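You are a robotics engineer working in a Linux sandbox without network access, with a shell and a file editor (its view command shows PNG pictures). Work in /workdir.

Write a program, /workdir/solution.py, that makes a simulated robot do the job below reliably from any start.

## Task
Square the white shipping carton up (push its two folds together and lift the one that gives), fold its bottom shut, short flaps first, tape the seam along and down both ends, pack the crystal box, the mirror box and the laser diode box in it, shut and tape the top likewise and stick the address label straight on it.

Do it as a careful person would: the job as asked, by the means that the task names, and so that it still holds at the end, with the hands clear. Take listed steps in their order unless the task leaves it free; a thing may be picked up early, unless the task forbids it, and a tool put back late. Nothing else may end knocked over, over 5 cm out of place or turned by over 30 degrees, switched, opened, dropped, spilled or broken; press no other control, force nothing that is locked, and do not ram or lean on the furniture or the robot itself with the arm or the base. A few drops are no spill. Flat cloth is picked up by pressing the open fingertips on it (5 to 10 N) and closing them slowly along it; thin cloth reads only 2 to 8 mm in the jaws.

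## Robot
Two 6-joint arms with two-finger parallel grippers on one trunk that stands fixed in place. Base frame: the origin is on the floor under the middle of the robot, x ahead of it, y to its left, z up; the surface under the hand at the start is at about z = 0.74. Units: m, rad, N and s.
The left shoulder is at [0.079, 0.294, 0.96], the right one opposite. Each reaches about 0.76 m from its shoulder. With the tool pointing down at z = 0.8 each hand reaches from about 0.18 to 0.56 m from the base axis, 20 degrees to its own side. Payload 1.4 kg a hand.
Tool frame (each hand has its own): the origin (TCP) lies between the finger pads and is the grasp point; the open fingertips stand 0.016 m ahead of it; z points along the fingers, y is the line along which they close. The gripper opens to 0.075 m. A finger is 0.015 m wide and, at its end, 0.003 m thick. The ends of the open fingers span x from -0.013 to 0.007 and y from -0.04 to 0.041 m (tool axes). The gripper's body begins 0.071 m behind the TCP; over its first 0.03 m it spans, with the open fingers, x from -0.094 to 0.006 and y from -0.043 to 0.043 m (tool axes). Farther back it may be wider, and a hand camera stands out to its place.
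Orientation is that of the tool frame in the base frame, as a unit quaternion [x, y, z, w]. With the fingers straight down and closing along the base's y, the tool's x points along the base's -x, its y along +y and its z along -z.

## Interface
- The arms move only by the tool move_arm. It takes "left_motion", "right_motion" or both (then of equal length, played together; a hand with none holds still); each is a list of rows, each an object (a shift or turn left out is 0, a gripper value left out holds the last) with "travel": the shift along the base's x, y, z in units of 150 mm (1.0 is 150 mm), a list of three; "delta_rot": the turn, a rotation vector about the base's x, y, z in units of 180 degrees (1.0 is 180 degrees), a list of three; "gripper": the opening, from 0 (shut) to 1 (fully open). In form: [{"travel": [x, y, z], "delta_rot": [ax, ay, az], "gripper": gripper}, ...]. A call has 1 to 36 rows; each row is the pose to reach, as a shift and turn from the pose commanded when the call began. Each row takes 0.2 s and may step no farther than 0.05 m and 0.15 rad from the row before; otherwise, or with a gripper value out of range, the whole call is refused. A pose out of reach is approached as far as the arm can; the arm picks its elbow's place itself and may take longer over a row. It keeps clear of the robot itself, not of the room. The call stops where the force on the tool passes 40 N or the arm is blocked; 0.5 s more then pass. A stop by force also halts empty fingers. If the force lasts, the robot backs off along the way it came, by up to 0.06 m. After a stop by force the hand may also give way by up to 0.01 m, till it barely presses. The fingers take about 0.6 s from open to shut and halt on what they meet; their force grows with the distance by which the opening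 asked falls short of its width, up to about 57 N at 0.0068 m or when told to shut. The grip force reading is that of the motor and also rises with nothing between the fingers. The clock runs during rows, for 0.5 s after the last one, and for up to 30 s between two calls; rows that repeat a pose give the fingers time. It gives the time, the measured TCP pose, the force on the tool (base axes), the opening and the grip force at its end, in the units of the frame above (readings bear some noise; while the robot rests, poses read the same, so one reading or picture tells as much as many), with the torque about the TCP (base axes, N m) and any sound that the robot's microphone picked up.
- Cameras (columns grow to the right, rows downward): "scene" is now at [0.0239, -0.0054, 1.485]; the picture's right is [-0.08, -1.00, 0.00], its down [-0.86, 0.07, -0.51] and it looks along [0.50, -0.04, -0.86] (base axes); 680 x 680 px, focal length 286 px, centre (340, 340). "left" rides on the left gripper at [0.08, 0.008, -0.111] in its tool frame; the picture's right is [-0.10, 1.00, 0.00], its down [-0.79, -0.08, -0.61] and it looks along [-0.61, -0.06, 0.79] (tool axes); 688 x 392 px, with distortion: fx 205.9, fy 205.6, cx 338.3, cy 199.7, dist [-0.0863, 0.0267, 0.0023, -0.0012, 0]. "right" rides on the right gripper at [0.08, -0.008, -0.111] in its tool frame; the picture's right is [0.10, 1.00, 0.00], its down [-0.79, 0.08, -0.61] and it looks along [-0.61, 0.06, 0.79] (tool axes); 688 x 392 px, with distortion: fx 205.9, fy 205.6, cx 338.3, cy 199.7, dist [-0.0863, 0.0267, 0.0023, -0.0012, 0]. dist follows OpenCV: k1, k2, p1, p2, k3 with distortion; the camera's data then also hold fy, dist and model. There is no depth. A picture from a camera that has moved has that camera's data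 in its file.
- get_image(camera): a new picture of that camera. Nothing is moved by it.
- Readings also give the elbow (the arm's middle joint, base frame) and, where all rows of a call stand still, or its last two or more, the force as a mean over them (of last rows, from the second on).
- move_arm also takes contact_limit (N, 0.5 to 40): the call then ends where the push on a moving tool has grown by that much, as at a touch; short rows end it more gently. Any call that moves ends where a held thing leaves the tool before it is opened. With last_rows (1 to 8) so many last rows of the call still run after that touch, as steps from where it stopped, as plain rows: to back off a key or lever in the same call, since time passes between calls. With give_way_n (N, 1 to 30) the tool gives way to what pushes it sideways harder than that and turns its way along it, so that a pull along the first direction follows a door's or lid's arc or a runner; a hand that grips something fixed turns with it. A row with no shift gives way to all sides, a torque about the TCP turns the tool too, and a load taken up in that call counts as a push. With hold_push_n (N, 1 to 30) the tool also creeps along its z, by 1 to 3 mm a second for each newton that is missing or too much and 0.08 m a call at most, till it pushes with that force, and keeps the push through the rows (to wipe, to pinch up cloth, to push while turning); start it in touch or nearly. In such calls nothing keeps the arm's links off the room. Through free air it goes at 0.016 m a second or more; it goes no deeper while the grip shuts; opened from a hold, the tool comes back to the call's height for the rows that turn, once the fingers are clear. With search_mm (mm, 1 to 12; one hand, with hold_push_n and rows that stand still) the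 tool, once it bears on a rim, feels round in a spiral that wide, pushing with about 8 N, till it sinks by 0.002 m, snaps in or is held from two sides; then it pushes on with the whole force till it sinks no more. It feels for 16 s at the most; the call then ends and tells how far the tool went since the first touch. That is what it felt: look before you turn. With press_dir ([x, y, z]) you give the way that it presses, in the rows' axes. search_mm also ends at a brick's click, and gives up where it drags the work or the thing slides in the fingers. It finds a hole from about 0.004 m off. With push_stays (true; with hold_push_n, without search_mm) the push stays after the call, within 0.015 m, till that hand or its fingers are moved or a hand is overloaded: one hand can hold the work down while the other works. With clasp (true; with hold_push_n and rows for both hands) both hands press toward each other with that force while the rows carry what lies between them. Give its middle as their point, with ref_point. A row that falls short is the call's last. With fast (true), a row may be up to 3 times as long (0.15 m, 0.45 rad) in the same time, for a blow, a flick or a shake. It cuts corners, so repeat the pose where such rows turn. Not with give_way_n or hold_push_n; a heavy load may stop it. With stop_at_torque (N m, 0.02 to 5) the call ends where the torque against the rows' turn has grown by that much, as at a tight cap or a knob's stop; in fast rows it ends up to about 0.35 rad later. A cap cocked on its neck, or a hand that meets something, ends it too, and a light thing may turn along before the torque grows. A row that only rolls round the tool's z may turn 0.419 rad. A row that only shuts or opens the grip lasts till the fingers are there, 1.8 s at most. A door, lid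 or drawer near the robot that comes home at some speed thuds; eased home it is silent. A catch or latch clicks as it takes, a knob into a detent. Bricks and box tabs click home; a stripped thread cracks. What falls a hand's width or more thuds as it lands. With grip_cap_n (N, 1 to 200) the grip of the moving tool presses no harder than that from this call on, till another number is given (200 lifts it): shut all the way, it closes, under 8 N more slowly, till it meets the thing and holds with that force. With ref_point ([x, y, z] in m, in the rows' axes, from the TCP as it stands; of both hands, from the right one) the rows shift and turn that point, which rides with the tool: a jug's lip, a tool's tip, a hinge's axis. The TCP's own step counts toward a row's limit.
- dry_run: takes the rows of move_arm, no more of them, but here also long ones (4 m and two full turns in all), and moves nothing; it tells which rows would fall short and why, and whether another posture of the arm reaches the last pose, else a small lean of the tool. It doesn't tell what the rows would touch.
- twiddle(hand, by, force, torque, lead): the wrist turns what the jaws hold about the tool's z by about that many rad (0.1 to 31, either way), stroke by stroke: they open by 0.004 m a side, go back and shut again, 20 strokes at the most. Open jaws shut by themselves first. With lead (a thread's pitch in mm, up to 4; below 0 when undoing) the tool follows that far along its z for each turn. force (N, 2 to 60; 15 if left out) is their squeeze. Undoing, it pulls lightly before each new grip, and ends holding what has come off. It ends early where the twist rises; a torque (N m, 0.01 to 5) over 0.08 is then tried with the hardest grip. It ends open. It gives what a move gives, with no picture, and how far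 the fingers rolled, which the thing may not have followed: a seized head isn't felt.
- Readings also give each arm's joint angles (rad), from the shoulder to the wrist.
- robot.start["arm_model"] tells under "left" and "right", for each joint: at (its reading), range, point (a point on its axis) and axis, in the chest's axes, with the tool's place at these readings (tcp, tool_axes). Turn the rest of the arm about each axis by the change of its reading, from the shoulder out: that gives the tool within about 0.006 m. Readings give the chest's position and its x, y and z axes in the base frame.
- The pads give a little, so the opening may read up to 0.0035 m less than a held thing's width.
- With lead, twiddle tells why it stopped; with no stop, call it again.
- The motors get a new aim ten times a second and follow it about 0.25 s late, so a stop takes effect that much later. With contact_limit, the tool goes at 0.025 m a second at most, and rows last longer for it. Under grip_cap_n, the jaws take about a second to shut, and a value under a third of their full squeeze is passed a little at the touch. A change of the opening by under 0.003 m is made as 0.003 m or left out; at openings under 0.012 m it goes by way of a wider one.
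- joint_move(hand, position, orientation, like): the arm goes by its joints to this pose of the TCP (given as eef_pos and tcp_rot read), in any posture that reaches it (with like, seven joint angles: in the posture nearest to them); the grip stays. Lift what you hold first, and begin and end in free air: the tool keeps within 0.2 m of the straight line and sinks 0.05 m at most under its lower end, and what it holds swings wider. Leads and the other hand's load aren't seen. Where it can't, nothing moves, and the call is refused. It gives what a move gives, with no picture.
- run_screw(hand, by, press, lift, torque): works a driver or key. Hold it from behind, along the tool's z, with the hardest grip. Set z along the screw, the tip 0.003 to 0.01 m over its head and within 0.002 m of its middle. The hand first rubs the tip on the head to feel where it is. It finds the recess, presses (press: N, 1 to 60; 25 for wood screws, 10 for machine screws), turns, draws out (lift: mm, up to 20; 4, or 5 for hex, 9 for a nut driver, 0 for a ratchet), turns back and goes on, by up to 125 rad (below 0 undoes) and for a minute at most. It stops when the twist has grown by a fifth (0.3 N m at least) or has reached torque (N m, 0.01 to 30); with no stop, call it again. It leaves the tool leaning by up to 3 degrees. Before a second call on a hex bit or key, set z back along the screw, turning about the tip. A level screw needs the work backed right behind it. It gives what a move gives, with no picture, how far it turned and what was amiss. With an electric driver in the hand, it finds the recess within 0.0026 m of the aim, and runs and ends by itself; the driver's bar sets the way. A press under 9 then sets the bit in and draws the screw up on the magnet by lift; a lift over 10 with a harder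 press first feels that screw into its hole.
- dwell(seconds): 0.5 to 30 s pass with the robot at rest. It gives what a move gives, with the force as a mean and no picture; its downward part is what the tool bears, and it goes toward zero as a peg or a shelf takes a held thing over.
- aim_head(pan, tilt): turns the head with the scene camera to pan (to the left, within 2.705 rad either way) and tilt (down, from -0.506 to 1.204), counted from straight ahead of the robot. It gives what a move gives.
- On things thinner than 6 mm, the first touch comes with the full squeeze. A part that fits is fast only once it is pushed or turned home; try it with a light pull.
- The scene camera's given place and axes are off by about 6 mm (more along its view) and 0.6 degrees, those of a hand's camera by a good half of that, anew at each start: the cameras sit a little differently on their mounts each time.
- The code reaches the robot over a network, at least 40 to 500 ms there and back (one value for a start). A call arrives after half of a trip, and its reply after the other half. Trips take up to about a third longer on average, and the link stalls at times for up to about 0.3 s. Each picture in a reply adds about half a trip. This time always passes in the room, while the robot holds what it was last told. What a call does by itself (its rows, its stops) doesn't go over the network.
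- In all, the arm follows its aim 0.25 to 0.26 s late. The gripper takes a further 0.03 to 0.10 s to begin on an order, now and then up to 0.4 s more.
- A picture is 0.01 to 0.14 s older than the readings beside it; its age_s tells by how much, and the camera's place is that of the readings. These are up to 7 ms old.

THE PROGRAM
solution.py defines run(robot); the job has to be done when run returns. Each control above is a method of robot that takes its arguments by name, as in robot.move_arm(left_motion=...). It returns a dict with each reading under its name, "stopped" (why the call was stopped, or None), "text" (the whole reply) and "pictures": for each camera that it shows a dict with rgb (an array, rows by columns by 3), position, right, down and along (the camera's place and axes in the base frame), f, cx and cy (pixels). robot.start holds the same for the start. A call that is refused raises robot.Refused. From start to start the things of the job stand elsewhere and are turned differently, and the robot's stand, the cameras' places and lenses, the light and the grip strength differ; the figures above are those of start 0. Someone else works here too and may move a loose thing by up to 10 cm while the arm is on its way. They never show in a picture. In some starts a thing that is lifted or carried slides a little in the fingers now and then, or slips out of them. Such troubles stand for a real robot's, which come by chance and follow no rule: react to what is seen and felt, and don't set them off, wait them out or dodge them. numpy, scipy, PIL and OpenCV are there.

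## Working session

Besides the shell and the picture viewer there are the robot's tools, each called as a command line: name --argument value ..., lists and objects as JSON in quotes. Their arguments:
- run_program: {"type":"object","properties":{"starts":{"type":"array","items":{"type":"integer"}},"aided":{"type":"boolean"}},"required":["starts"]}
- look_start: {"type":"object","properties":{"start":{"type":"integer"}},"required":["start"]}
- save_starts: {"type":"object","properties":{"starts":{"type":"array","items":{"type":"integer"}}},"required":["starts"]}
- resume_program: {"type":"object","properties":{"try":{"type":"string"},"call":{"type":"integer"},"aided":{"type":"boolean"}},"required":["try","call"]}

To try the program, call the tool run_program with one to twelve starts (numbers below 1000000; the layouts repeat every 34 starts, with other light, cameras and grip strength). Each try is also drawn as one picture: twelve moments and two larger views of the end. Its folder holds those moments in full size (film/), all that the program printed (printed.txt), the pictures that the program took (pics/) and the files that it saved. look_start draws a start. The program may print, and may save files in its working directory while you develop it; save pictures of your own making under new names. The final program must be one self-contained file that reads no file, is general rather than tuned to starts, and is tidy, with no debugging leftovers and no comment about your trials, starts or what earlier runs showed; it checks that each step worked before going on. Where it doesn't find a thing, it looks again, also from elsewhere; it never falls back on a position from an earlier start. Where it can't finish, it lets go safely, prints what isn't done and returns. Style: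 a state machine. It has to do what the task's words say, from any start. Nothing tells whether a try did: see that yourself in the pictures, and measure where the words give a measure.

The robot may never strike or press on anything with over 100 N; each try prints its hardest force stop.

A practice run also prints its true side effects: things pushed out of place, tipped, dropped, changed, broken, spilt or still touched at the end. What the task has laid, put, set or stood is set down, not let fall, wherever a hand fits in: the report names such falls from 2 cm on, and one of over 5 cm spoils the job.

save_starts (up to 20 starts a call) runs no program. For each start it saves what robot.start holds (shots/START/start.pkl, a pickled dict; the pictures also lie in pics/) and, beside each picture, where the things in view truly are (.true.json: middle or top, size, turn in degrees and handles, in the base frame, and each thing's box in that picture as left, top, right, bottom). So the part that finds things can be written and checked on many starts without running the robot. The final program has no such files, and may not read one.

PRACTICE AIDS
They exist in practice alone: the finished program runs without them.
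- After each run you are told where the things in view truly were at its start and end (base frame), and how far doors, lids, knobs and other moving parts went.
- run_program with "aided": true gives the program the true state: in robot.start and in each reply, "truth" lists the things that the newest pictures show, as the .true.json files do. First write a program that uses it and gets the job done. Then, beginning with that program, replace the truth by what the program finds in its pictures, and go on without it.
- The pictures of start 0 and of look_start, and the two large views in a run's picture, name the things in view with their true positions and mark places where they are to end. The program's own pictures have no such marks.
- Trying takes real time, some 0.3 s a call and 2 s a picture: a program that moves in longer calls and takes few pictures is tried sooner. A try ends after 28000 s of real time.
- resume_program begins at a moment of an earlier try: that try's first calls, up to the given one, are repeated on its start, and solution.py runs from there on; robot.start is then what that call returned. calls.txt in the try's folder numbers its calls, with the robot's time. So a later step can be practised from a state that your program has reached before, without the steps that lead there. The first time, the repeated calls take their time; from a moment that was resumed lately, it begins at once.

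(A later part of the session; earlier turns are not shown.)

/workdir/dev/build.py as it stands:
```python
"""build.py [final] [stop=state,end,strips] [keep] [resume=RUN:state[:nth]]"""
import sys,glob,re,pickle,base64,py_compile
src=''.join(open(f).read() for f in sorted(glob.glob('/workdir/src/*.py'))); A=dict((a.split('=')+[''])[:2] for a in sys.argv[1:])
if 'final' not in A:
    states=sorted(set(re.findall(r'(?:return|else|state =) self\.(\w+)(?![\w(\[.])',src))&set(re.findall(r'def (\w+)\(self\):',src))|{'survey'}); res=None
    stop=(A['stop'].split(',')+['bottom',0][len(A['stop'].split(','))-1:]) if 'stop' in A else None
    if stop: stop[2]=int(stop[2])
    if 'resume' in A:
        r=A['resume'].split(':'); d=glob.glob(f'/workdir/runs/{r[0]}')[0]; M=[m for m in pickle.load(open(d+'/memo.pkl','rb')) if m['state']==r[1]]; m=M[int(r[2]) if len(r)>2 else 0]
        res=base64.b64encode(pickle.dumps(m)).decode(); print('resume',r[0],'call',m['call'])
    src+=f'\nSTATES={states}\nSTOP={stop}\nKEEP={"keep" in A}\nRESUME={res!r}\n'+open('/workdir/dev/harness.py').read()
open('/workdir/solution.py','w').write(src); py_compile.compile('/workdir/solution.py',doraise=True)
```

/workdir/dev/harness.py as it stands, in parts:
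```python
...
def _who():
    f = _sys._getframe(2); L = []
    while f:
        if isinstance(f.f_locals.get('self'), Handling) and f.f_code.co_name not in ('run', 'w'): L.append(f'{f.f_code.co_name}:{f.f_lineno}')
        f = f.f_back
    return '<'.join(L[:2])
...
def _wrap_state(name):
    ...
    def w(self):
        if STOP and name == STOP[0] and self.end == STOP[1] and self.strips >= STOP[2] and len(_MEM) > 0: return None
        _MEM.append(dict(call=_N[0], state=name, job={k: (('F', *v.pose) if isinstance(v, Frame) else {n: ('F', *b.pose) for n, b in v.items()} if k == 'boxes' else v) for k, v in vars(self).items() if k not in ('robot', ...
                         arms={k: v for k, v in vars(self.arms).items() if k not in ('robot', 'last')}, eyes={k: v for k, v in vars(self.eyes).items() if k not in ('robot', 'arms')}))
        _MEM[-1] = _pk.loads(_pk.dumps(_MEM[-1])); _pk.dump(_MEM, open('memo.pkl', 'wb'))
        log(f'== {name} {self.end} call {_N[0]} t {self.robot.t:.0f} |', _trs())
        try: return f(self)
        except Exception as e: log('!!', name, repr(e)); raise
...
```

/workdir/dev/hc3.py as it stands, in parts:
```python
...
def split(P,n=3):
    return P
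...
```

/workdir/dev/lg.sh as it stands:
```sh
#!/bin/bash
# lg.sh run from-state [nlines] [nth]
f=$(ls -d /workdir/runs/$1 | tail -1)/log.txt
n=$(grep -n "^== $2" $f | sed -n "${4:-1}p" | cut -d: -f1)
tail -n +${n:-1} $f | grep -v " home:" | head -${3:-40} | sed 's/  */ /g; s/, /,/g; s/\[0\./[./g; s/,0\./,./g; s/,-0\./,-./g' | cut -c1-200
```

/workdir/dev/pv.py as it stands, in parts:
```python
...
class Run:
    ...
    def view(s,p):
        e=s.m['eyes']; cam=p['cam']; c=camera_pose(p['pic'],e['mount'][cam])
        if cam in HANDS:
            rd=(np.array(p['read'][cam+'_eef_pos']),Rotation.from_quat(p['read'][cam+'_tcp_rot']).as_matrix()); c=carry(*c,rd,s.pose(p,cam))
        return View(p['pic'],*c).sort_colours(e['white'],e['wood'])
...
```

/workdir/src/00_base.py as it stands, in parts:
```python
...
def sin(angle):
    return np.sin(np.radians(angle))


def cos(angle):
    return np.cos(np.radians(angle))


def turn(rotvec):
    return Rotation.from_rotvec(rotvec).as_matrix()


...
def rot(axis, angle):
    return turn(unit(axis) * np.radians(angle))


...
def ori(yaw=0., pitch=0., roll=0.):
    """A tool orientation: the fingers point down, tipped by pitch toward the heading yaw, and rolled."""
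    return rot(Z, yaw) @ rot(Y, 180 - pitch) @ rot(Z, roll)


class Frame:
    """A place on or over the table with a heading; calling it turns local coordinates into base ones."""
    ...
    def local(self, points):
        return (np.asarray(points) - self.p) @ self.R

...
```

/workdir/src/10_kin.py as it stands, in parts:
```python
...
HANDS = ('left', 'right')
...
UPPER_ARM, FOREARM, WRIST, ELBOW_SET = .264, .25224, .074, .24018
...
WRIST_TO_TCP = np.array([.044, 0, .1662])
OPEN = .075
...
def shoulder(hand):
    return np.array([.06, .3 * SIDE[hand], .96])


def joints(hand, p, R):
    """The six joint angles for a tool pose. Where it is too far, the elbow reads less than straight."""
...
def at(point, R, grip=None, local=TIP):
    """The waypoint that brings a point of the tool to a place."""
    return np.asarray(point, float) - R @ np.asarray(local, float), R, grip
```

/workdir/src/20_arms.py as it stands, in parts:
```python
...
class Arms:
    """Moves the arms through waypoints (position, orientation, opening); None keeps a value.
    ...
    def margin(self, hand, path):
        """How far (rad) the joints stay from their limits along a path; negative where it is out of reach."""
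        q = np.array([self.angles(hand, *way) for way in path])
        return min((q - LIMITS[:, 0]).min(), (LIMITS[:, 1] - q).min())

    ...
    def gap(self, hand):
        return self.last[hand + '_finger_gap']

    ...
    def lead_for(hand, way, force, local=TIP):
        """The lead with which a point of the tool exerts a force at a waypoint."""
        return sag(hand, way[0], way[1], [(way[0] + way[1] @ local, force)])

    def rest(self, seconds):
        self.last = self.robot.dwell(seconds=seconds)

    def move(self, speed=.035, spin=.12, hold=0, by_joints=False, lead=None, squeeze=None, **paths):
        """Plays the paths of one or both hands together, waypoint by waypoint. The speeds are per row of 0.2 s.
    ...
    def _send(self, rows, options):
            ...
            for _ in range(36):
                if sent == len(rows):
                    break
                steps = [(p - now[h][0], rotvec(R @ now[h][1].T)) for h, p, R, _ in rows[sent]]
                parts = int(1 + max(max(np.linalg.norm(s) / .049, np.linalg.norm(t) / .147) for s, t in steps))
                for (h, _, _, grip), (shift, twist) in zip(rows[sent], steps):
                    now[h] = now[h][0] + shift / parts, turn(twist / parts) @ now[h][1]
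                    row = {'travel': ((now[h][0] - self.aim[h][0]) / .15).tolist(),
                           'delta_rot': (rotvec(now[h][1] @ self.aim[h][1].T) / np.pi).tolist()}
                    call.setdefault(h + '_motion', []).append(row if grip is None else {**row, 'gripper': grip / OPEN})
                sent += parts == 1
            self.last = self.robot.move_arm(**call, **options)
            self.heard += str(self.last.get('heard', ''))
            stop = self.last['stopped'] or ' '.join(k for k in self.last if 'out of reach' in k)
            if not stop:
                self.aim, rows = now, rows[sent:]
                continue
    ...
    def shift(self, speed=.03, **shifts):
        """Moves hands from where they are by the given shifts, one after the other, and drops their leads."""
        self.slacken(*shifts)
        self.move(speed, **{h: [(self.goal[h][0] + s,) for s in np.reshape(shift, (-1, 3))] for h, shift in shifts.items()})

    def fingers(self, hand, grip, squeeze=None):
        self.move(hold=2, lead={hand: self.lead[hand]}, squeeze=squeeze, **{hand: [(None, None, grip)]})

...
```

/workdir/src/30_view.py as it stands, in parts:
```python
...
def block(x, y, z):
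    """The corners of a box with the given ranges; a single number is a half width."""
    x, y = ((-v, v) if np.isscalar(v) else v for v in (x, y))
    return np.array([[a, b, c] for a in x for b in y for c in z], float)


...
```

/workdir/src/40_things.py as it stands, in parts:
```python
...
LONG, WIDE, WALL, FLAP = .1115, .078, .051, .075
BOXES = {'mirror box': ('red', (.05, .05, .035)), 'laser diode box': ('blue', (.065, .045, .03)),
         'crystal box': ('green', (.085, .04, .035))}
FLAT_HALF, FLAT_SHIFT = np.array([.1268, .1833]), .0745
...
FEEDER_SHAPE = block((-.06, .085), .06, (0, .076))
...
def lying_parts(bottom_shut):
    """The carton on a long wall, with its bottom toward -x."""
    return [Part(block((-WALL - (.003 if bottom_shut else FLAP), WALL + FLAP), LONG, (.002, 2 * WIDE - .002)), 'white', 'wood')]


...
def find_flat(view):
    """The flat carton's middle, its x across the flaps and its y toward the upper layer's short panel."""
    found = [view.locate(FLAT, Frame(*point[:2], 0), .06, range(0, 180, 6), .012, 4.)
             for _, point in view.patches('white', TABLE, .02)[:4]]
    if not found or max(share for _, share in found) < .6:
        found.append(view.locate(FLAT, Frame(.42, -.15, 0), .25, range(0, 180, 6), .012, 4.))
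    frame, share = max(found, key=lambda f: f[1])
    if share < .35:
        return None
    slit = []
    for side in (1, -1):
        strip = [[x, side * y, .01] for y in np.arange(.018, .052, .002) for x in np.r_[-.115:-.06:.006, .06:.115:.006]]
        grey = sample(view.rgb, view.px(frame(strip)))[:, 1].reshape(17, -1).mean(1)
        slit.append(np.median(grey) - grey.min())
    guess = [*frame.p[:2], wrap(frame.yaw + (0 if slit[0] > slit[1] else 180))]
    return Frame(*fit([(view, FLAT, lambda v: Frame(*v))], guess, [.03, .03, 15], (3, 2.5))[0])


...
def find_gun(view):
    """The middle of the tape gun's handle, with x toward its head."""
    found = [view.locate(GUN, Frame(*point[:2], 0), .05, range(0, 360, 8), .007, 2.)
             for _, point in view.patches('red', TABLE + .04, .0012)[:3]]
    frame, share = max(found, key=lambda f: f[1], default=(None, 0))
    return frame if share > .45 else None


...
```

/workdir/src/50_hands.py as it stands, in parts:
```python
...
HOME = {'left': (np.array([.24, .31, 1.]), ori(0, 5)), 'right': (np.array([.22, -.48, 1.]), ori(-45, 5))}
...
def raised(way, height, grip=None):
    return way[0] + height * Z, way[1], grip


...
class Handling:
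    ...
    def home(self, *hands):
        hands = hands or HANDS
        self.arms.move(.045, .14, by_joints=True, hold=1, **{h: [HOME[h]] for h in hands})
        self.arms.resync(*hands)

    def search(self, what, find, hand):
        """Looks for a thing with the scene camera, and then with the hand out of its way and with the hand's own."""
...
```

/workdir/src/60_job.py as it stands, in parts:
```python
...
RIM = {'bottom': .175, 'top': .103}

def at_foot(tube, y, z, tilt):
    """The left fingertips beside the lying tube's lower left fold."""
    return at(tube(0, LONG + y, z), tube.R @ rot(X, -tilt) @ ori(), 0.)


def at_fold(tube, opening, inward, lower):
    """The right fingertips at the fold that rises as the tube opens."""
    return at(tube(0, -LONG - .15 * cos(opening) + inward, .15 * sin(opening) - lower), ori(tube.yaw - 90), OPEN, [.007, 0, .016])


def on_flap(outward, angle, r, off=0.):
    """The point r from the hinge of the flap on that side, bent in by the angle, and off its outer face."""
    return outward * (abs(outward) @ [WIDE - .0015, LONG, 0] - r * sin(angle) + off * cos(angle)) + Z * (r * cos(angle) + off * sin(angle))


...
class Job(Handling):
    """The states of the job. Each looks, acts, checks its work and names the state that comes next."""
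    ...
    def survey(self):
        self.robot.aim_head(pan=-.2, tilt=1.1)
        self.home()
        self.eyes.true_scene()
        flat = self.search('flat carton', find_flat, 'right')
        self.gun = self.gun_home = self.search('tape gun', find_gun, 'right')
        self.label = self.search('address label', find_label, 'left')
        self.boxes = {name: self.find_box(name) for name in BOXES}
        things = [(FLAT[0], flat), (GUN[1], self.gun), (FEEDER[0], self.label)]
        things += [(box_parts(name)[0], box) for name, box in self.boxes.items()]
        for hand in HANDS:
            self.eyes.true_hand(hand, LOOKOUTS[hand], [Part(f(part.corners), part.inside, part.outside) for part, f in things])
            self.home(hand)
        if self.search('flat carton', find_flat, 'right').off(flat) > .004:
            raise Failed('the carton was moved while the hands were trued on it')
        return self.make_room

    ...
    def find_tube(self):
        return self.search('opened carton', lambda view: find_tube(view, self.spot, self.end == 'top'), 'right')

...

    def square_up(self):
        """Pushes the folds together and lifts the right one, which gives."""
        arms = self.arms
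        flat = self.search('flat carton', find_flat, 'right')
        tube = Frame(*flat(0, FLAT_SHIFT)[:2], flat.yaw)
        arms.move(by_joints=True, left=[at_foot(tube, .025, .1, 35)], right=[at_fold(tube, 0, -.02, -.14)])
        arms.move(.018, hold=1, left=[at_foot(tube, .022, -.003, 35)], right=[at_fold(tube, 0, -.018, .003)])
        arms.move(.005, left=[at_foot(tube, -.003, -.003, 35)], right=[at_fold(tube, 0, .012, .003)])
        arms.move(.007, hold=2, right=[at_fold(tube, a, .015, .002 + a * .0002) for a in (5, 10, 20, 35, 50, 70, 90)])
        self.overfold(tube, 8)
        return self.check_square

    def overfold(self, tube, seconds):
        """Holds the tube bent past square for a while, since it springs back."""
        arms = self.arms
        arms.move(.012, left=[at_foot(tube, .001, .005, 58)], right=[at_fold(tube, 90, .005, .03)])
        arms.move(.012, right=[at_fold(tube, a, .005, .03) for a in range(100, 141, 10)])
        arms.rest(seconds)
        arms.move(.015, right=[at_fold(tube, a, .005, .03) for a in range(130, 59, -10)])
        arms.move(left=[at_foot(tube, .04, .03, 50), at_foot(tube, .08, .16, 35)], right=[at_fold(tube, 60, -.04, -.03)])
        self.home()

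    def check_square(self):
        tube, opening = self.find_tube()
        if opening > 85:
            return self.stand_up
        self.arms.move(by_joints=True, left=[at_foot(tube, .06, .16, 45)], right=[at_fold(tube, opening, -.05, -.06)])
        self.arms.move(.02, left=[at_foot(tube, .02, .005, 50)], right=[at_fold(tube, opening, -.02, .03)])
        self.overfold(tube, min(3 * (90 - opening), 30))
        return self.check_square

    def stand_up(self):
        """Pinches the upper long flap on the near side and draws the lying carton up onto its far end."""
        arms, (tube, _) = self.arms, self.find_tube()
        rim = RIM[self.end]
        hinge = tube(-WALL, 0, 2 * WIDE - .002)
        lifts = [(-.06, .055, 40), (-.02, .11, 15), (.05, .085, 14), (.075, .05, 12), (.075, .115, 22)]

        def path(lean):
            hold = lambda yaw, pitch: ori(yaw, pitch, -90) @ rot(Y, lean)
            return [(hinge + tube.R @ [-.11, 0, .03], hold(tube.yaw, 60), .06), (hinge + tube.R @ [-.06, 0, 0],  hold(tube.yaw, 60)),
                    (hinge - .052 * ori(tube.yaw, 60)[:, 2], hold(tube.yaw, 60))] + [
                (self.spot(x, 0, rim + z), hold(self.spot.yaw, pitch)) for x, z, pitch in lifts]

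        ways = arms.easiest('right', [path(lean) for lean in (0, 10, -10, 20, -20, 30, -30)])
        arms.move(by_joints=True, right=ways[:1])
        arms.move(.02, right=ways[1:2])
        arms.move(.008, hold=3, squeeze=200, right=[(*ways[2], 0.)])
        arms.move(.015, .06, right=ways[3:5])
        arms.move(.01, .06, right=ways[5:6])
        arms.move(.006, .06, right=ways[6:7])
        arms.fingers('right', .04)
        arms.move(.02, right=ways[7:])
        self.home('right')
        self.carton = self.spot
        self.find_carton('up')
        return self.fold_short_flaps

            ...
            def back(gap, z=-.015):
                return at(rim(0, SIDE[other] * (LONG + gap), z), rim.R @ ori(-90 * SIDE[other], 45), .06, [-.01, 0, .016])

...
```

```bash
cd /workdir; cat > dev/mock.py <<'E'
"""kinematic check of states: mock.py state[,state..] [end] [dx dy dyaw]"""
import glob,sys
exec(''.join(open(f).read() for f in sorted(glob.glob('/workdir/src/[0-9]*.py'))))
def hand_points(g):
    P=[]
    for z in np.linspace(.016,-.071,9):
        t=np.interp(-z,[-.016,.02,.055,.071],[.003,.0095,.027,.027]); f=np.interp(-z,[-.016,.02,.071],[-.01,-.042,-.094])
        P+=[[x,s*(g/2+y),z] for x in np.linspace(f,.006,5) for s in (1,-1) for y in (0,t)]
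    P+=[[x,y,z] for x in np.linspace(-.094,.006,6) for y in np.linspace(-.043,.043,5) for z in (-.071,-.1)]
    P+=[[-.044+.043*cos(a),.043*sin(a),z] for a in range(0,360,30) for z in np.arange(-.2,-.1,.02)]
    P+=[[x,y,z] for x in np.linspace(0,.095,6) for y in (-.02,.02) for z in (-.1,-.13)]
    return np.array(P)
def arm_points(h,p,R,g):
    q=joints(h,p,R); A=turn(q[0]*Z); fore=q[1]+q[2]-ELBOW_SET; el=shoulder(h)+A@[.02+UPPER_ARM*np.sin(q[1]),0,UPPER_ARM*np.cos(q[1])]; w=el+A@[FOREARM*np.sin(fore),0,FOREARM*np.cos(fore)]; c=p-R@WRIST_TO_TCP
    B=[a+t*(b-a)+.035*d for a,b in ((el,w),(w,c)) for t in np.linspace(0,1,6) for d in np.r_[np.eye(3),-np.eye(3)]]
    return np.r_[p+hand_points(g)@R.T,B]
def dist(P,f,c):
    L=f.local(P); d=np.maximum(c.min(0)-L,L-c.max(0)); return np.where(d.max(1)>0,np.linalg.norm(np.maximum(d,0),axis=1),d.max(1))
class Rob:
    Refused=KeyError
    def __init__(s):
        s.P={h:HOME[h] for h in HANDS}; s.g={h:OPEN for h in HANDS}; s.start=s.read(); s.rows=[]
    def read(s):
        o={'stopped':None,'heard':'rip snap'}
        for h in HANDS: o.update({h+'_eef_pos':s.P[h][0],h+'_tcp_rot':Rotation.from_matrix(s.P[h][1]).as_quat(),h+'_finger_gap':s.g[h]})
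        return o
    def dwell(s,**k): return s.read()
    def move_arm(s,**k):
        P0=dict(s.P)
        for i in range(max(len(k.get(h+'_motion',[])) for h in HANDS)):
            for h in HANDS:
                if h+'_motion' in k:
                    r=k[h+'_motion'][i]; s.P[h]=(P0[h][0]+.15*np.array(r['travel']),turn(np.pi*np.array(r['delta_rot']))@P0[h][1]); s.g[h]=r.get('gripper',s.g[h]/OPEN)*OPEN
            s.rows.append((dict(s.P),dict(s.g)))
        return s.read()
A=sys.argv; R_=Rob(); j=Job(R_); j.end=A[2] if len(A)>2 else 'bottom'; d=[float(v) for v in A[3:6]] or [0,0,0]
here=Frame(j.spot.p[0]+d[0],j.spot.p[1]+d[1],d[2]); j.carton=here; j.label=Frame(.45,.225,1); j.gun=j.gun_home=Frame(.4,-.46,-110)
j.boxes={n:Frame(.3+.1*i,.3,0) for i,n in enumerate(BOXES)}
SOL={}; OUT=[]
def tube(): SOL['c']=(here,lying_parts(j.end=='top')[0].corners); return here,88.
def carton(flaps,**k): SOL['c']=(here,block(WIDE,LONG,(0,RIM[j.end]+{'up':FLAP,'loose':.05,'shut':.004}[flaps]))); return here.raised(RIM[j.end])
j.find_tube=tube; j.find_carton=carton; j.check_hold=lambda *a:None
j.search=lambda what,*a:{'flat carton':Frame(*here(0,-FLAT_SHIFT)[:2],here.yaw),'tape gun':j.gun,'address label':j.label}.get(what) or j.boxes[what]
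j.eyes.look=lambda *a:None; refine=lambda v,p,f,*a:f
for f in glob.glob('/workdir/dev/mock_extra.py'): exec(open(f).read())
_mv=Arms.move
def mv(s,*a,**k):
    R_.rows=[]; _mv(s,*a,**k); f=sys._getframe(1)
    while not isinstance(f.f_locals.get('self'),Handling): f=f.f_back
    w=f'{f.f_code.co_name}:{f.f_lineno}'; o={}
    for h in HANDS:
        if h in k:
            pts=[arm_points(h,*P[h],g[h]) for P,g in R_.rows]; m=[s.margin(h,[P[h]]) for P,g in R_.rows[::2]]+[s.margin(h,[s.goal[h]])]
            c=[dist(x,*SOL['c']).min() for x in pts] if SOL else [1]
            o[h]=[np.degrees(min(m)),1e3*min(c),1e3*c[-1],1e3*min(x[:,2].min() for x in pts)-740,1e3*min(dist(x,j.label,FEEDER_SHAPE).min() for x in pts)]
    P,g=R_.rows[-1]; a,b=(arm_points(h,*P[h],g[h])[::2] for h in HANDS); hh=np.linalg.norm(a[:,None]-b,axis=2).min()*1e3
    if OUT and OUT[-1][0]==w:
        for h in o: OUT[-1][1][h]=np.minimum(OUT[-1][1].get(h,o[h]),o[h])
        OUT[-1][2]=min(hh,OUT[-1][2])
    else: OUT.append([w,o,hh])
Arms.move=mv
for st in A[1].split(','): getattr(j,st)()
print('margin, carton(min,end), table, feeder')
for w,o,hh in OUT: print(w,*[h[0]+str([int(min(x,99)) for x in v]).replace(' ','') for h,v in o.items()],f'hh{hh:.0f}' if hh<40 else '')
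E
python3 dev/mock.py check_square,stand_up,fold_short_flaps,tuck_long_flaps,press_long_flaps
```

```text
margin, carton(min,end), table, feeder
stand_up:989 r[14,-6,36,99,99] 
stand_up:990 r[29,-13,-13,99,99] 
stand_up:991 r[32,-4,15,99,99] 
stand_up:992 r[9,23,99,99,99] 
stand_up:993 r[7,89,89,99,99] 
stand_up:994 r[7,54,54,99,99] 
stand_up:995 r[9,50,50,99,99] 
stand_up:996 r[9,66,99,99,99] 
home:745 r[9,99,99,99,99] 
fold_short_flaps:1014 l[11,49,49,99,99] r[10,36,36,99,99] 
fold_short_flaps:1015 l[41,20,20,99,91] r[10,6,6,99,99] 
fold_short_flaps:1016 l[47,1,1,99,91] r[14,-68,-68,99,99] 
fold_short_flaps:1017 l[33,11,51,99,91] r[5,-55,32,99,99] 
home:745 l[10,64,99,99,99] r[6,53,99,99,99] 
fold_short_flaps:1014 l[10,36,36,99,99] r[11,49,49,99,99] 
fold_short_flaps:1015 l[22,6,6,99,99] r[16,20,20,99,99] 
fold_short_flaps:1016 l[23,-68,-68,99,99] r[27,1,1,99,99] 
fold_short_flaps:1017 l[16,-58,32,99,99] r[8,9,51,99,99] 
home:745 l[10,50,99,99,99] r[8,68,99,99,99] 
tuck_long_flaps:1028 l[10,13,13,99,99] r[12,53,53,99,99] 
tuck_long_flaps:1029 r[14,34,35,99,99] 
tuck_long_flaps:1030 l[23,-53,-53,99,99] r[11,-53,-53,99,99] hh39
tuck_long_flaps:1032 r[4,-74,-74,99,99] hh21
tuck_long_flaps:1033 l[33,-37,30,99,99] 
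tuck_long_flaps:1038 l[25,30,33,99,99] 
tuck_long_flaps:1039 l[25,-29,-29,99,99] 
tuck_long_flaps:1040 l[30,-8,-8,99,99] 
tuck_long_flaps:1041 l[28,-44,-44,99,88] hh38
tuck_long_flaps:1043 r[6,-60,24,99,99] 
tuck_long_flaps:1044 l[33,-44,-43,99,89] 
tuck_long_flaps:1045 l[44,-43,-43,99,98] 
tuck_long_flaps:1046 l[33,-31,33,99,97] 
tuck_long_flaps:1038 l[13,33,36,99,93] 
tuck_long_flaps:1039 l[14,-29,-29,99,91] 
tuck_long_flaps:1040 l[26,-8,-8,99,92] 
tuck_long_flaps:1041 l[8,-41,-41,99,91] 
tuck_long_flaps:1044 l[9,-41,-41,99,95] 
tuck_long_flaps:1045 l[14,-41,-41,99,95] 
tuck_long_flaps:1046 l[6,-28,36,99,95] 
home:745 l[10,45,99,99,99] r[12,14,99,99,99] 
press_long_flaps:1057 l[10,57,57,99,99] r[9,54,57,99,99] 
press_long_flaps:1058 l[15,12,12,99,99] r[18,12,12,99,99] 
press_long_flaps:1059 l[24,-52,-52,99,99] r[35,-52,-52,99,99] hh36
press_long_flaps:1061 l[21,-37,50,99,99] r[6,-37,50,99,99] 
home:745 l[10,58,99,99,99] r[6,57,99,99,99] 
```

```bash
cd /workdir; python3 - <<'E'
p='src/60_job.py'; s=open(p).read()
a=s.index("        self.overfold(tube, 8)"); b=s.index("    def stand_up")
s=s[:a]+'''        self.overfold(tube, 30)
        return self.check_square

    def overfold(self, tube, seconds):
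        """Holds the tube bent past square for a while, since it springs back."""
        arms = self.arms
        arms.move(.012, left=[at_foot(tube, .001, .005, 48)], right=[at_fold(tube, 90, .005, .03)])
        arms.move(.012, right=[at_fold(tube, a, .005, .03) for a in range(100, 121, 10)])
        arms.rest(seconds)
        arms.move(.015, right=[at_fold(tube, a, .005, .03) for a in range(110, 59, -10)])
        arms.move(left=[at_foot(tube, .04, .03, 45), at_foot(tube, .08, .16, 35)], right=[at_fold(tube, 60, -.04, -.03)])
        self.home()

    def check_square(self):
        tube, opening = self.find_tube()
        if opening > 89:
            return self.stand_up
        self.arms.move(by_joints=True, left=[at_foot(tube, .06, .16, 45)], right=[at_fold(tube, opening, -.05, -.06)])
        self.arms.move(.02, left=[at_foot(tube, .02, .005, 45)], right=[at_fold(tube, opening, -.02, .03)])
        self.overfold(tube, 30)
        return self.check_square

'''+s[b:]
s=s.replace("return [(hinge + tube.R @ [-.11, 0, .03], hold(tube.yaw, 60), .06), (hinge + tube.R @ [-.06, 0, 0],  hold(tube.yaw, 60)),\n                    (hinge - .052 * ori(tube.yaw, 60)[:, 2], hold(tube.yaw, 60))] + [",
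"return [(hinge + tube.R @ shift, hold(tube.yaw, 60), .06) for shift in ([-.11, -.06, .11], [-.105, 0, .03], [-.06, 0, .005], [-.045, 0, .026])] + [")
s=s.replace("(0, 10, -10, 20, -20, 30, -30)","(-20, -30, -10)")
s=s.replace('''        arms.move(.02, right=ways[1:2])
        arms.move(.008, hold=3, squeeze=200, right=[(*ways[2], 0.)])
        arms.move(.015, .06, right=ways[3:5])
        arms.move(.01, .06, right=ways[5:6])
        arms.move(.006, .06, right=ways[6:7])
        arms.fingers('right', .04)
        arms.move(.02, right=ways[7:])''','''        arms.move(.02, right=ways[1:3])
        arms.move(.008, hold=3, squeeze=200, right=[(*ways[3][:2], 0.)])
        arms.move(.015, .06, right=ways[4:6])
        arms.move(.01, .06, right=ways[6:7])
        arms.move(.006, .06, right=ways[7:8])
        arms.fingers('right', .04)
        arms.move(.02, right=ways[8:])''')
open(p,'w').write(s)
E
python3 dev/mock.py check_square,stand_up | head -12;  python3 dev/build.py keep resume=057_start0:square_up stop=fold_short_flaps
```

```text
margin, carton(min,end), table, feeder
check_square:970 l[14,58,58,99,99] r[12,79,79,99,99] 
check_square:971 l[44,17,17,2,-5] r[16,26,26,99,99] 
overfold:959 l[43,-1,-1,2,-7] r[16,-4,-4,99,99] 
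overfold:960 r[5,-54,-54,99,99] 
overfold:962 r[6,-48,61,99,99] 
overfold:963 l[36,11,77,11,-4] r[24,81,99,99,99] 
home:745 l[10,99,99,99,99] r[12,99,99,99,99] 
stand_up:988 r[14,68,81,99,99] 
stand_up:989 r[17,-14,-14,99,99] 
stand_up:990 r[18,0,14,99,99] 
stand_up:991 r[24,22,99,99,99] 
resume 057_start0 call 76
```

resume_program --try "057_start0" --call 76 --aided true

```text
start 0: the program ran to its end; ended at 108 s after 0 calls; force stops 0; side effects: none; picture: runs/058_start0/film.png
truly, at the start (base frame, m): white shipping carton middle [0.437, -0.125, 0.742], turned -103.0 degrees; crystal box middle [0.468, 0.185, 0.757], turned 37.0 degrees; white shipping carton inside top [0.394, -0.115, 0.818], turned -103.0 degrees; mirror box middle [0.447, 0.085, 0.757], turned 26.0 degrees; laser diode box middle [0.326, 0.143, 0.755], turned 22.0 degrees; address label middle [0.585, 0.142, 0.815], turned -89.0 degrees; white shipping carton front bottom flap middle [0.35, -0.105, 0.742], turned to 0.0 degrees (shut 90.0, open 0.0); white shipping carton left bottom flap middle [0.362, -0.072, 0.748], turned to 0.0 degrees (shut 90.0, open 0.0); white shipping carton back bottom flap middle [0.316, -0.251, 0.751], turned to 0.0 degrees (shut 90.0, open 0.0); white shipping carton left wall middle [0.445, -0.091, 0.748], turned to 2.0 degrees (shut 90.0, open 0.0); white shipping carton back wall middle [0.403, -0.271, 0.751], turned to 178.0 degrees (shut 90.0, open 0.0); white shipping carton left top flap middle [0.528, -0.11, 0.748], turned to 0.0 degrees (shut 90.0, open 0.0); white shipping carton front top flap middle [0.523, -0.145, 0.742], turned to 0.0 degrees (shut 90.0, open 0.0); white shipping carton back top flap middle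 [0.489, -0.291, 0.751], turned to 0.0 degrees (shut 90.0, open 0.0); label feeder middle [0.611, 0.142, 0.777], turned -89.0 degrees
truly, at the end (base frame, m): white shipping carton middle [0.423, -0.076, 0.742], turned -91.0 degrees; crystal box middle [0.468, 0.185, 0.757], turned 37.0 degrees; white shipping carton inside top [0.379, -0.075, 0.818], turned -91.0 degrees; mirror box middle [0.392, 0.297, 0.757], turned 1.0 degrees; laser diode box middle [0.326, 0.143, 0.755], turned 22.0 degrees; address label middle [0.585, 0.142, 0.815], turned -89.0 degrees; red tape gun middle [0.38, -0.548, 0.769], turned -110.0 degrees; white shipping carton right bottom flap middle [0.336, -0.259, 0.744], turned to -0.0 degrees (shut 90.0, open 0.0); white shipping carton back bottom flap middle [0.332, -0.224, 0.751], turned to 0.0 degrees (shut 90.0, open 0.0); white shipping carton right wall middle [0.421, -0.261, 0.744], turned to 2.0 degrees (shut 90.0, open 0.0); white shipping carton back wall middle [0.421, -0.226, 0.751], turned to 178.0 degrees (shut 90.0, open 0.0); white shipping carton left bottom flap middle [0.339, -0.039, 0.748], turned to 0.0 degrees (shut 90.0, open 0.0)
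truly, parts that move: white shipping carton front bottom flap turns from 90 (shut) to 0 (open) degrees: 0 at the start, 0 to 0 on the way, 0 at the end; white shipping carton left bottom flap turns from 90 (shut) to 0 (open) degrees: 0 at the start, 0 to 0 on the way, 0 at the end; white shipping carton back bottom flap turns from 90 (shut) to 0 (open) degrees: 0 at the start, 0 to 0 on the way, 0 at the end; white shipping carton left wall turns from 90 (shut) to 0 (open) degrees: 2 at the start, 2 to 2 on the way, 2 at the end; white shipping carton back wall turns from 90 (shut) to 0 (open) degrees: 178 at the start, 178 to 178 on the way, 178 at the end; white shipping carton left top flap turns from 90 (shut) to 0 (open) degrees: 0 at the start, 0 to 0 on the way, 0 at the end; white shipping carton front top flap turns from 90 (shut) to 0 (open) degrees: 0 at the start, 0 to 0 on the way, 0 at the end; white shipping carton back top flap turns from 90 (shut) to 0 (open) degrees: 0 at the start, 0 to 0 on the way, 0 at the end
Traceback (most recent call last):
  File "solution.py", line 1172, in run
    try: j.run()
         ~~~~~^^
  File "solution.py", line 1083, in run
    state = state()
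  File "solution.py", line 1161, in w
    _MEM[-1] = _pk.loads(_pk.dumps(_MEM[-1])); _pk.dump(_MEM, open('memo.pkl', 'wb'))
                         ~~~~~~~~~^^^^^^^^^^
_pickle.PicklingError: Can't pickle <class '<run_path>.Job'>: import of module '<run_path>' failed
```

```bash
cd /workdir; sed -i "s/if k not in ('robot', 'arms', 'eyes')},/if k not in ('robot', 'arms', 'eyes', 'survey')},/" dev/harness.py; python3 dev/build.py keep resume=057_start0:square_up stop=fold_short_flaps
```

```text
resume 057_start0 call 76
```

resume_program --try "057_start0" --call 76 --aided true

```text
start 0: the program ran to its end; ended at 357 s after 84 calls; force stops 0; side effects: none; picture: runs/059_start0/film.png
truly, at the start (base frame, m): white shipping carton middle [0.437, -0.125, 0.742], turned -103.0 degrees; crystal box middle [0.468, 0.185, 0.757], turned 37.0 degrees; white shipping carton inside top [0.394, -0.115, 0.818], turned -103.0 degrees; mirror box middle [0.447, 0.085, 0.757], turned 26.0 degrees; laser diode box middle [0.326, 0.143, 0.755], turned 22.0 degrees; address label middle [0.585, 0.142, 0.815], turned -89.0 degrees; white shipping carton front bottom flap middle [0.35, -0.105, 0.742], turned to 0.0 degrees (shut 90.0, open 0.0); white shipping carton left bottom flap middle [0.362, -0.072, 0.748], turned to 0.0 degrees (shut 90.0, open 0.0); white shipping carton back bottom flap middle [0.316, -0.251, 0.751], turned to 0.0 degrees (shut 90.0, open 0.0); white shipping carton left wall middle [0.445, -0.091, 0.748], turned to 2.0 degrees (shut 90.0, open 0.0); white shipping carton back wall middle [0.403, -0.271, 0.751], turned to 178.0 degrees (shut 90.0, open 0.0); white shipping carton left top flap middle [0.528, -0.11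, 0.748], turned to 0.0 degrees (shut 90.0, open 0.0); white shipping carton front top flap middle [0.523, -0.145, 0.742], turned to 0.0 degrees (shut 90.0, open 0.0); white shipping carton back top flap middle [0.489, -0.291, 0.751], turned to 0.0 degrees (shut 90.0, open 0.0); label feeder middle [0.611, 0.142, 0.777], turned -89.0 degrees
truly, at the end (base frame, m): white shipping carton middle [0.434, -0.049, 0.742], turned -88.0 degrees; crystal box middle [0.471, 0.189, 0.757], turned 37.0 degrees; white shipping carton inside top [0.389, -0.05, 0.818], turned -88.0 degrees; mirror box middle [0.392, 0.297, 0.757], turned 1.0 degrees; laser diode box middle [0.326, 0.143, 0.755], turned 22.0 degrees; address label middle [0.585, 0.142, 0.815], turned -89.0 degrees; red tape gun middle [0.38, -0.548, 0.769], turned -110.0 degrees; white shipping carton right bottom flap middle [0.354, -0.222, 0.788], turned to -0.0 degrees (shut 90.0, open 0.0); white shipping carton back bottom flap middle [0.349, -0.17, 0.837], turned to 0.0 degrees (shut 90.0, open 0.0); white shipping carton left bottom flap middle [0.347, 0.0, 0.791], turned to 0.0 degrees (shut 90.0, open 0.0); white shipping carton right wall middle [0.439, -0.219, 0.788], turned to 37.7 degrees (shut 90.0, open 0.0); white shipping carton left wall middle [0.432, 0.003, 0.791], turned to 37.7 degrees (shut 90.0, open 0.0); white shipping carton back wall middle [0.438, -0.167, 0.837], turned to 142.3 degrees (shut 90.0, open 0.0)
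truly, parts that move: white shipping carton front bottom flap turns from 90 (shut) to 0 (open) degrees: 0 at the start, 0 to 0.8 on the way, 0.7 at the end; white shipping carton left bottom flap turns from 90 (shut) to 0 (open) degrees: 0 at the start, 0 to 0 on the way, 0 at the end; white shipping carton back bottom flap turns from 90 (shut) to 0 (open) degrees: 0 at the start, 0 to 0 on the way, 0 at the end; white shipping carton left wall turns from 90 (shut) to 0 (open) degrees: 2 at the start, 2 to 91.9 on the way, 37.7 at the end; white shipping carton back wall turns from 90 (shut) to 0 (open) degrees: 178 at the start, 88.1 to 178 on the way, 142.3 at the end; white shipping carton left top flap turns from 90 (shut) to 0 (open) degrees: 0 at the start, -0.1 to 0 on the way, -0 at the end; white shipping carton front top flap turns from 90 (shut) to 0 (open) degrees: 0 at the start, 0 to 0.6 on the way, 0.6 at the end; white shipping carton back top flap turns from 90 (shut) to 0 (open) degrees: 0 at the start, 0 to 0 on the way, 0 at the end
check_square: the opened carton is not to be seen
check_square: the opened carton is not to be seen
check_square: the opened carton is not to be seen
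Not done: check_square and all that follows it.
```

```bash
cd /workdir; dev/lg.sh 059_start0 square_up 70 | grep -v "square_up:94"
```

```text
== square_up bottom call 76 t 108 | 
 ? find_flat (0.423,-.149,-.4) T(0.423,-.076,-1.0)
 79 [113] square_up:950 l e[2,0,3] a0 F[0,-1,-1] g0 m51 r e[2,0,3] a0 F[0,0,-2] g75 m43 | C[.423,-.076,.742] y-91 t0 w2
 80 [115] square_up:951 l e[-1,2,2] a0 F[0,-1,-1] g0 m52 r e[6,-13,4] a3 F[0,2,-3] g75 m39 | C[.423,-.076,.742] y-91 t0 w2
 82 [124] square_up:952 r e[3,-8,5] a2 F[0,2,-3] g75 m16 | C[.425,-.064,.744] y-91 t1 w90
 83 [125] overfold:959<square_up:953 l e[0,7,-6] a2 F[0,-2,0] g0 m39 r e[3,-6,3] a2 F[0,1,-2] g75 m17 | C[.423,-.066,.743] y-90 t1 w88
 84 [127] overfold:960<square_up:953 r e[-3,-45,1] a9 F[0,7,-4] g75 m6 | C[.421,-.058,.783] y-92 t19 w91
 86 [161] overfold:962<square_up:953 r e[0,-2,1] a1 F[0,1,-1] g75 m29 | C[.425,-.066,.742] y-89 t0 w58
 87 [163] overfold:963<square_up:953 l e[-4,0,-2] a0 F[1,0,1] g0 m41 r e[1,-1,-5] a1 F[0,0,2] g75 m19 | C[.424,-.066,.742] y-89 t0 w41
== check_square bottom call 88 t 165 | C[.424,-.066,.742] y-89 t0 w41
 ? find_tube False ('(0.425,-.065,1.3)',47.1) T(0.424,-.066,1.0)
 90 [167] check_square:970 l e[-1,1,0] a0 F[0,0,0] g0 m40 r e[-2,2,1] a0 F[0,0,0] g75 m15 | C[.424,-.066,.742] y-89 t0 w41
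 91 [170] check_square:971 l e[0,1,3] a1 F[0,-1,-1] g0 m42 r e[1,0,2] a0 F[0,0,-1] g75 m34 | C[.424,-.066,.742] y-89 t0 w41
 92 [172] overfold:959<check_square:972 l e[1,6,-1] a1 F[0,-3,-1] g0 m39 r e[-1,-9,2] a1 F[0,2,-2] g75 m17 | C[.425,-.06,.743] y-89 t1 w87
 93 [175] overfold:960<check_square:972 r e[0,-45,2] a9 F[0,7,-4] g75 m7 | C[.424,-.048,.781] y-91 t21 w91
 95 [208] overfold:962<check_square:972 r e[0,0,2] a1 F[0,0,-1] g75 m29 | C[.428,-.06,.742] y-88 t0 w61
 96 [210] overfold:963<check_square:972 l e[-2,-1,-2] a0 F[0,1,1] g0 m42 r e[-2,0,-3] a1 F[0,0,1] g75 m18 | C[.428,-.059,.742] y-88 t0 w41
== check_square bottom call 97 t 213 | C[.428,-.059,.742] y-88 t0 w41
 ? find_tube False ('(0.429,-.058,1.5)',47.6) T(0.428,-.059,2.0)
 99 [215] check_square:970 l e[0,0,2] a0 F[0,0,-1] g0 m40 r e[-2,0,0] a0 F[0,0,0] g75 m15 | C[.428,-.059,.742] y-88 t0 w41
 100 [217] check_square:971 l e[1,0,4] a1 F[0,-1,-1] g0 m41 r e[0,1,3] a0 F[0,0,-1] g75 m34 | C[.428,-.059,.742] y-88 t0 w41
 101 [220] overfold:959<check_square:972 l e[0,6,-1] a1 F[0,-3,-1] g0 m39 r e[0,-6,0] a1 F[0,1,0] g75 m17 | C[.429,-.053,.743] y-89 t1 w88
 102 [222] overfold:960<check_square:972 r e[0,-45,4] a8 F[0,7,-5] g75 m7 | C[.429,-.041,.783] y-90 t22 w90
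 104 [256] overfold:962<check_square:972 r e[1,1,1] a1 F[0,0,0] g75 m28 | C[.434,-.053,.742] y-88 t0 w61
 105 [258] overfold:963<check_square:972 l e[-4,1,-2] a1 F[0,0,0] g0 m41 r e[-1,1,-2] a1 F[0,0,1] g75 m18 | C[.434,-.053,.742] y-88 t0 w42
== check_square bottom call 106 t 260 | C[.434,-.053,.742] y-88 t0 w42
 ? find_tube False ('(0.435,-.052,2.3)',75.2) T(0.434,-.053,2.0)
 108 [263] check_square:970 l e[0,0,1] a0 F[0,0,0] g0 m40 r e[0,2,1] a0 F[0,0,0] g75 m7 | C[.434,-.053,.742] y-88 t0 w42
 109 [265] check_square:971 l e[-1,1,5] a1 F[0,-2,-2] g0 m41 r e[-1,-1,2] a0 F[0,0,-1] g75 m26 | C[.434,-.053,.742] y-88 t0 w42
 110 [267] overfold:959<check_square:972 l e[1,0,2] a1 F[0,-1,-1] g0 m39 r e[0,0,2] a0 F[0,0,-1] g75 m17 | C[.434,-.053,.742] y-88 t0 w42
 111 [270] overfold:960<check_square:972 r e[-1,-2,2] a0 F[0,0,-1] g75 m7 | C[.434,-.049,.742] y-88 t0 w38
 113 [303] overfold:962<check_square:972 r e[1,1,2] a0 F[0,0,-1] g75 m28 | C[.434,-.049,.742] y-88 t0 w38
 114 [305] overfold:963<check_square:972 l e[-2,-3,-5] a1 F[0,2,2] g0 m41 r e[-1,-2,-3] a1 F[0,0,1] g75 m17 | C[.434,-.049,.742] y-88 t0 w38
== check_square bottom call 115 t 307 | C[.434,-.049,.742] y-88 t0 w38
 ? find_tube False None T(0.434,-.049,2.0)
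 117 [310] search:753<find_tube:937 r e[-3,2,-1] a0 F[0,0,1] g75 m9 | C[.434,-.049,.742] y-88 t0 w38
 ? find_tube False None T(0.434,-.049,2.0)
 ? find_tube False None T(0.434,-.049,2.0)
 121 [314] search:753<find_tube:937 r e[-1,0,0] a1 F[0,0,0] g75 m9 | C[.434,-.049,.742] y-88 t0 w38
 ? find_tube False None T(0.434,-.049,2.0)
 ? find_tube False None T(0.434,-.049,2.0)
!! check_square Failed('the opened carton is not to be seen')
 125 [318] recover:1071 l e[0,1,0] a0 F[0,0,0] g20 m14 | C[.434,-.049,.742] y-88 t0 w38
 126 [319] recover:1072 l e[18,2,-3] a4 F[0,0,2] g20 m-3 | C[.434,-.049,.742] y-88 t0 w38
 128 [321] recover:1071 r e[0,0,0] a0 F[0,0,1] g75 m9 | C[.434,-.049,.742] y-88 t0 w38
 129 [322] recover:1072 r e[29,-33,0] a11 F[0,0,0] g75 m-10 | C[.434,-.049,.742] y-88 t0 w38
== check_square bottom call 130 t 324 | C[.434,-.049,.742] y-88 t0 w38
 ? find_tube False None T(0.434,-.049,2.0)
 132 [326] search:753<find_tube:937 r e[-1,0,-1] a0 F[0,0,1] g75 m9 | C[.434,-.049,.742] y-88 t0 w38
 ? find_tube False None T(0.434,-.049,2.0)
 ? find_tube False None T(0.434,-.049,2.0)
 136 [331] search:753<find_tube:937 r e[1,2,1] a1 F[0,0,-1] g75 m9 | C[.434,-.049,.742] y-88 t0 w38
 ? find_tube False None T(0.434,-.049,2.0)
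 ? find_tube False None T(0.434,-.049,2.0)
!! check_square Failed('the opened carton is not to be seen')
 140 [334] recover:1071 l e[0,0,0] a0 F[0,0,-1] g40 m14 | C[.434,-.049,.742] y-88 t0 w38
 141 [335] recover:1072 l e[19,0,-2] a5 F[0,0,1] g40 m-4 | C[.434,-.049,.742] y-88 t0 w38
 143 [338] recover:1071 r e[0,0,0] a0 F[0,0,1] g75 m9 | C[.434,-.049,.742] y-88 t0 w38
 144 [339] recover:1072 r e[30,-32,0] a11 F[0,0,0] g75 m-10 | C[.434,-.049,.742] y-88 t0 w38
== check_square bottom call 145 t 340 | C[.434,-.049,.742] y-88 t0 w38
 ? find_tube False None T(0.434,-.049,2.0)
 147 [343] search:753<find_tube:937 r e[-1,0,2] a0 F[0,0,-1] g75 m9 | C[.434,-.049,.742] y-88 t0 w38
 ? find_tube False None T(0.434,-.049,2.0)
 ? find_tube False None T(0.434,-.049,2.0)
 151 [347] search:753<find_tube:937 r e[-1,1,1] a1 F[0,0,0] g75 m9 | C[.434,-.049,.742] y-88 t0 w38
 ? find_tube False None T(0.434,-.049,2.0)
 ? find_tube False None T(0.434,-.049,2.0)
!! check_square Failed('the opened carton is not to be seen')
 155 [351] recover:1071 l e[-1,0,-1] a0 F[0,0,0] g60 m14 | C[.434,-.049,.742] y-88 t0 w38
```

```bash
cd /workdir; python3 - <<'E'
p='src/60_job.py'; s=open(p).read()
a=s.index("    def square_up"); b=s.index("    def stand_up")
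s=s[:a]+'''    def square_up(self):
        """Pushes the folds together and lifts the right one, which gives, till the other fingertip can bear on the top."""
        arms = self.arms
        flat = self.search('flat carton', find_flat, 'right')
        tube = Frame(*flat(0, FLAT_SHIFT)[:2], flat.yaw)

        def stop(y, z):
            return at(tube(0, LONG + y, z), tube.R @ rot(X, -33) @ ori(), 0.)

        arms.move(by_joints=True, left=[stop(.025, .1)], right=[at_fold(tube, 0, -.02, .1, 20, -1)])
        arms.move(.018, hold=1, left=[stop(.022, -.002)], right=[at_fold(tube, 0, -.016, -.002, 20, -1)])
        arms.move(.005, left=[stop(-.003, -.002)], right=[at_fold(tube, 0, .014, -.002, 20, -1)])
        arms.move(.007, right=[at_fold(tube, a, .02, -.002 - min(a * .0004, .014), 20, -1) for a in (5, 10, 20, 35, 50, 70, 88)])
        press = at_fold(tube, 88, .074, .005, 20)
        arms.move(.005, hold=1, lead={'right': arms.lead_for('right', press, tube.R @ [0, 2, -9])}, right=[press])
        arms.move(.02, left=[stop(.03, .02), stop(.12, .14)])
        self.overfold(tube, .074)
        return self.check_square

    def overfold(self, tube, inward):
        """Drags the tube's top past square with a fingertip and holds it there for a while, since it springs back."""
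        arms = self.arms
        ways = {a: at_fold(tube, a, inward, .005, np.interp(a, (90, 110), (20, 5))) for a in range(90, 141, 10)}
        arms.move(.008, lead={'right': arms.lead_for('right', ways[110], tube.R @ [0, 3, -9])}, right=[ways[a] for a in range(100, 141, 10)])
        arms.rest(8)
        arms.move(.012, lead={'right': arms.lead_for('right', ways[110], -4 * Z)}, right=[ways[a] for a in range(130, 89, -10)])
        arms.shift(.02, right=[.04 * Z, tube.R @ [-.03, -.08, .06]])
        self.home()

    def check_square(self):
        tube, opening = self.find_tube()
        if opening > 89:
            return self.stand_up
        press = at_fold(tube, opening, .05, .005, 15)
        self.arms.move(by_joints=True, right=[raised(press, .06, OPEN)])
        self.arms.move(.015, right=[raised(press, .005)])
        self.arms.move(.005, hold=1, lead={'right': self.arms.lead_for('right', press, -9 * Z)}, right=[press])
        self.overfold(tube, .05)
        return self.check_square

'''+s[b:]
a=s.index("def at_foot"); b=s.index("def on_flap")
s=s[:a]+'''def at_fold(tube, opening, inward, above, tilt, finger=1):
    """The tip of the right hand's left (1) or right (-1) finger at the fold that rises as the tube opens."""
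    point = tube(0, -LONG - .15 * cos(opening) + inward, .15 * sin(opening) + above)
    return at(point, tube.R @ rot(X, tilt) @ ori(0, 12), OPEN, [0, finger * OPEN / 2, .016])


'''+s[b:]
open(p,'w').write(s)
E
python3 dev/mock.py square_up,check_square | head -22;  python3 dev/build.py keep resume=057_start0:square_up stop=fold_short_flaps
```

```text
margin, carton(min,end), table, feeder
square_up:949 l[14,99,99,98,73] r[15,99,99,97,99] 
square_up:950 l[54,99,99,-3,6] r[47,99,99,-4,99] 
square_up:951 l[57,99,99,-3,9] r[57,99,99,-4,99] 
square_up:952 r[47,99,99,1,99] 
square_up:954 r[46,99,99,99,99] 
square_up:955 l[36,99,99,7,8] 
overfold:963 r[39,99,99,71,99] 
overfold:965 r[37,99,99,79,99] 
overfold:966 r[32,99,99,99,99] 
home:745 l[10,99,99,99,81] r[12,99,99,99,99] 
check_square:974 r[14,48,48,99,99] 
check_square:975 r[34,4,4,99,99] 
check_square:976 r[42,-26,-26,99,99] 
overfold:963 r[40,-75,-73,72,99] 
overfold:965 r[38,-73,-10,80,99] 
overfold:966 r[30,2,58,99,99] 
home:745 l[10,99,99,99,99] r[12,89,99,99,99] 
resume 057_start0 call 76
```

resume_program --try "057_start0" --call 76 --aided true

```text
start 0: the program ran to its end; ended at 385 s after 84 calls; force stops 0; side effects: none; picture: runs/060_start0/film.png
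truly, at the start (base frame, m): white shipping carton middle [0.437, -0.125, 0.742], turned -103.0 degrees; crystal box middle [0.468, 0.185, 0.757], turned 37.0 degrees; white shipping carton inside top [0.394, -0.115, 0.818], turned -103.0 degrees; mirror box middle [0.447, 0.085, 0.757], turned 26.0 degrees; laser diode box middle [0.326, 0.143, 0.755], turned 22.0 degrees; address label middle [0.585, 0.142, 0.815], turned -89.0 degrees; white shipping carton front bottom flap middle [0.35, -0.105, 0.742], turned to 0.0 degrees (shut 90.0, open 0.0); white shipping carton left bottom flap middle [0.362, -0.072, 0.748], turned to 0.0 degrees (shut 90.0, open 0.0); white shipping carton back bottom flap middle [0.316, -0.251, 0.751], turned to 0.0 degrees (shut 90.0, open 0.0); white shipping carton left wall middle [0.445, -0.091, 0.748], turned to 2.0 degrees (shut 90.0, open 0.0); white shipping carton back wall middle [0.403, -0.271, 0.751], turned to 178.0 degrees (shut 90.0, open 0.0); white shipping carton left top flap middle [0.528, -0.11, 0.748], turned to 0.0 degrees (shut 90.0, open 0.0); white shipping carton front top flap middle [0.523, -0.145, 0.742], turned to 0.0 degrees (shut 90.0, open 0.0); white shipping carton back top flap middle [0.489, -0.291, 0.751], turned to 0.0 degrees (shut 90.0, open 0.0); label feeder middle [0.611, 0.142, 0.777], turned -89.0 degrees
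truly, at the end (base frame, m): white shipping carton middle [0.424, 0.068, 0.789], turned -92.0 degrees; crystal box middle [0.468, 0.185, 0.757], turned 37.0 degrees; white shipping carton inside top [0.365, 0.062, 0.855], turned -92.0 degrees; mirror box middle [0.392, 0.297, 0.757], turned 1.0 degrees; laser diode box middle [0.327, 0.155, 0.755], turned 19.0 degrees; address label middle [0.585, 0.142, 0.815], turned -89.0 degrees; red tape gun middle [0.38, -0.548, 0.769], turned -110.0 degrees; white shipping carton left bottom flap middle [0.341, 0.107, 0.782], turned to 0.1 degrees (shut 90.0, open 0.0); white shipping carton front bottom flap middle [0.337, 0.073, 0.771], turned to 0.2 degrees (shut 90.0, open 0.0); white shipping carton left wall middle [0.424, 0.102, 0.799], turned to 2.0 degrees (shut 90.0, open 0.0); white shipping carton left top flap middle [0.507, 0.097, 0.817], turned to -1.4 degrees (shut 90.0, open 0.0); white shipping carton front top flap middle [0.511, 0.063, 0.808], turned to 1.9 degrees (shut 90.0, open 0.0)
truly, parts that move: white shipping carton front bottom flap turns from 90 (shut) to 0 (open) degrees: 0 at the start, 0 to 0.2 on the way, 0.2 at the end; white shipping carton left bottom flap turns from 90 (shut) to 0 (open) degrees: 0 at the start, 0 to 0.1 on the way, 0.1 at the end; white shipping carton back bottom flap turns from 90 (shut) to 0 (open) degrees: 0 at the start, -1.6 to 0 on the way, -1.6 at the end; white shipping carton left wall turns from 90 (shut) to 0 (open) degrees: 2 at the start, 2 to 2 on the way, 2 at the end; white shipping carton back wall turns from 90 (shut) to 0 (open) degrees: 178 at the start, 178 to 178 on the way, 178 at the end; white shipping carton left top flap turns from 90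 (shut) to 0 (open) degrees: 0 at the start, -1.4 to 0 on the way, -1.4 at the end; white shipping carton front top flap turns from 90 (shut) to 0 (open) degrees: 0 at the start, 0 to 1.9 on the way, 1.9 at the end; white shipping carton back top flap turns from 90 (shut) to 0 (open) degrees: 0 at the start, 0 to 0.3 on the way, 0.3 at the end
Not done: check_square does not get there.
```

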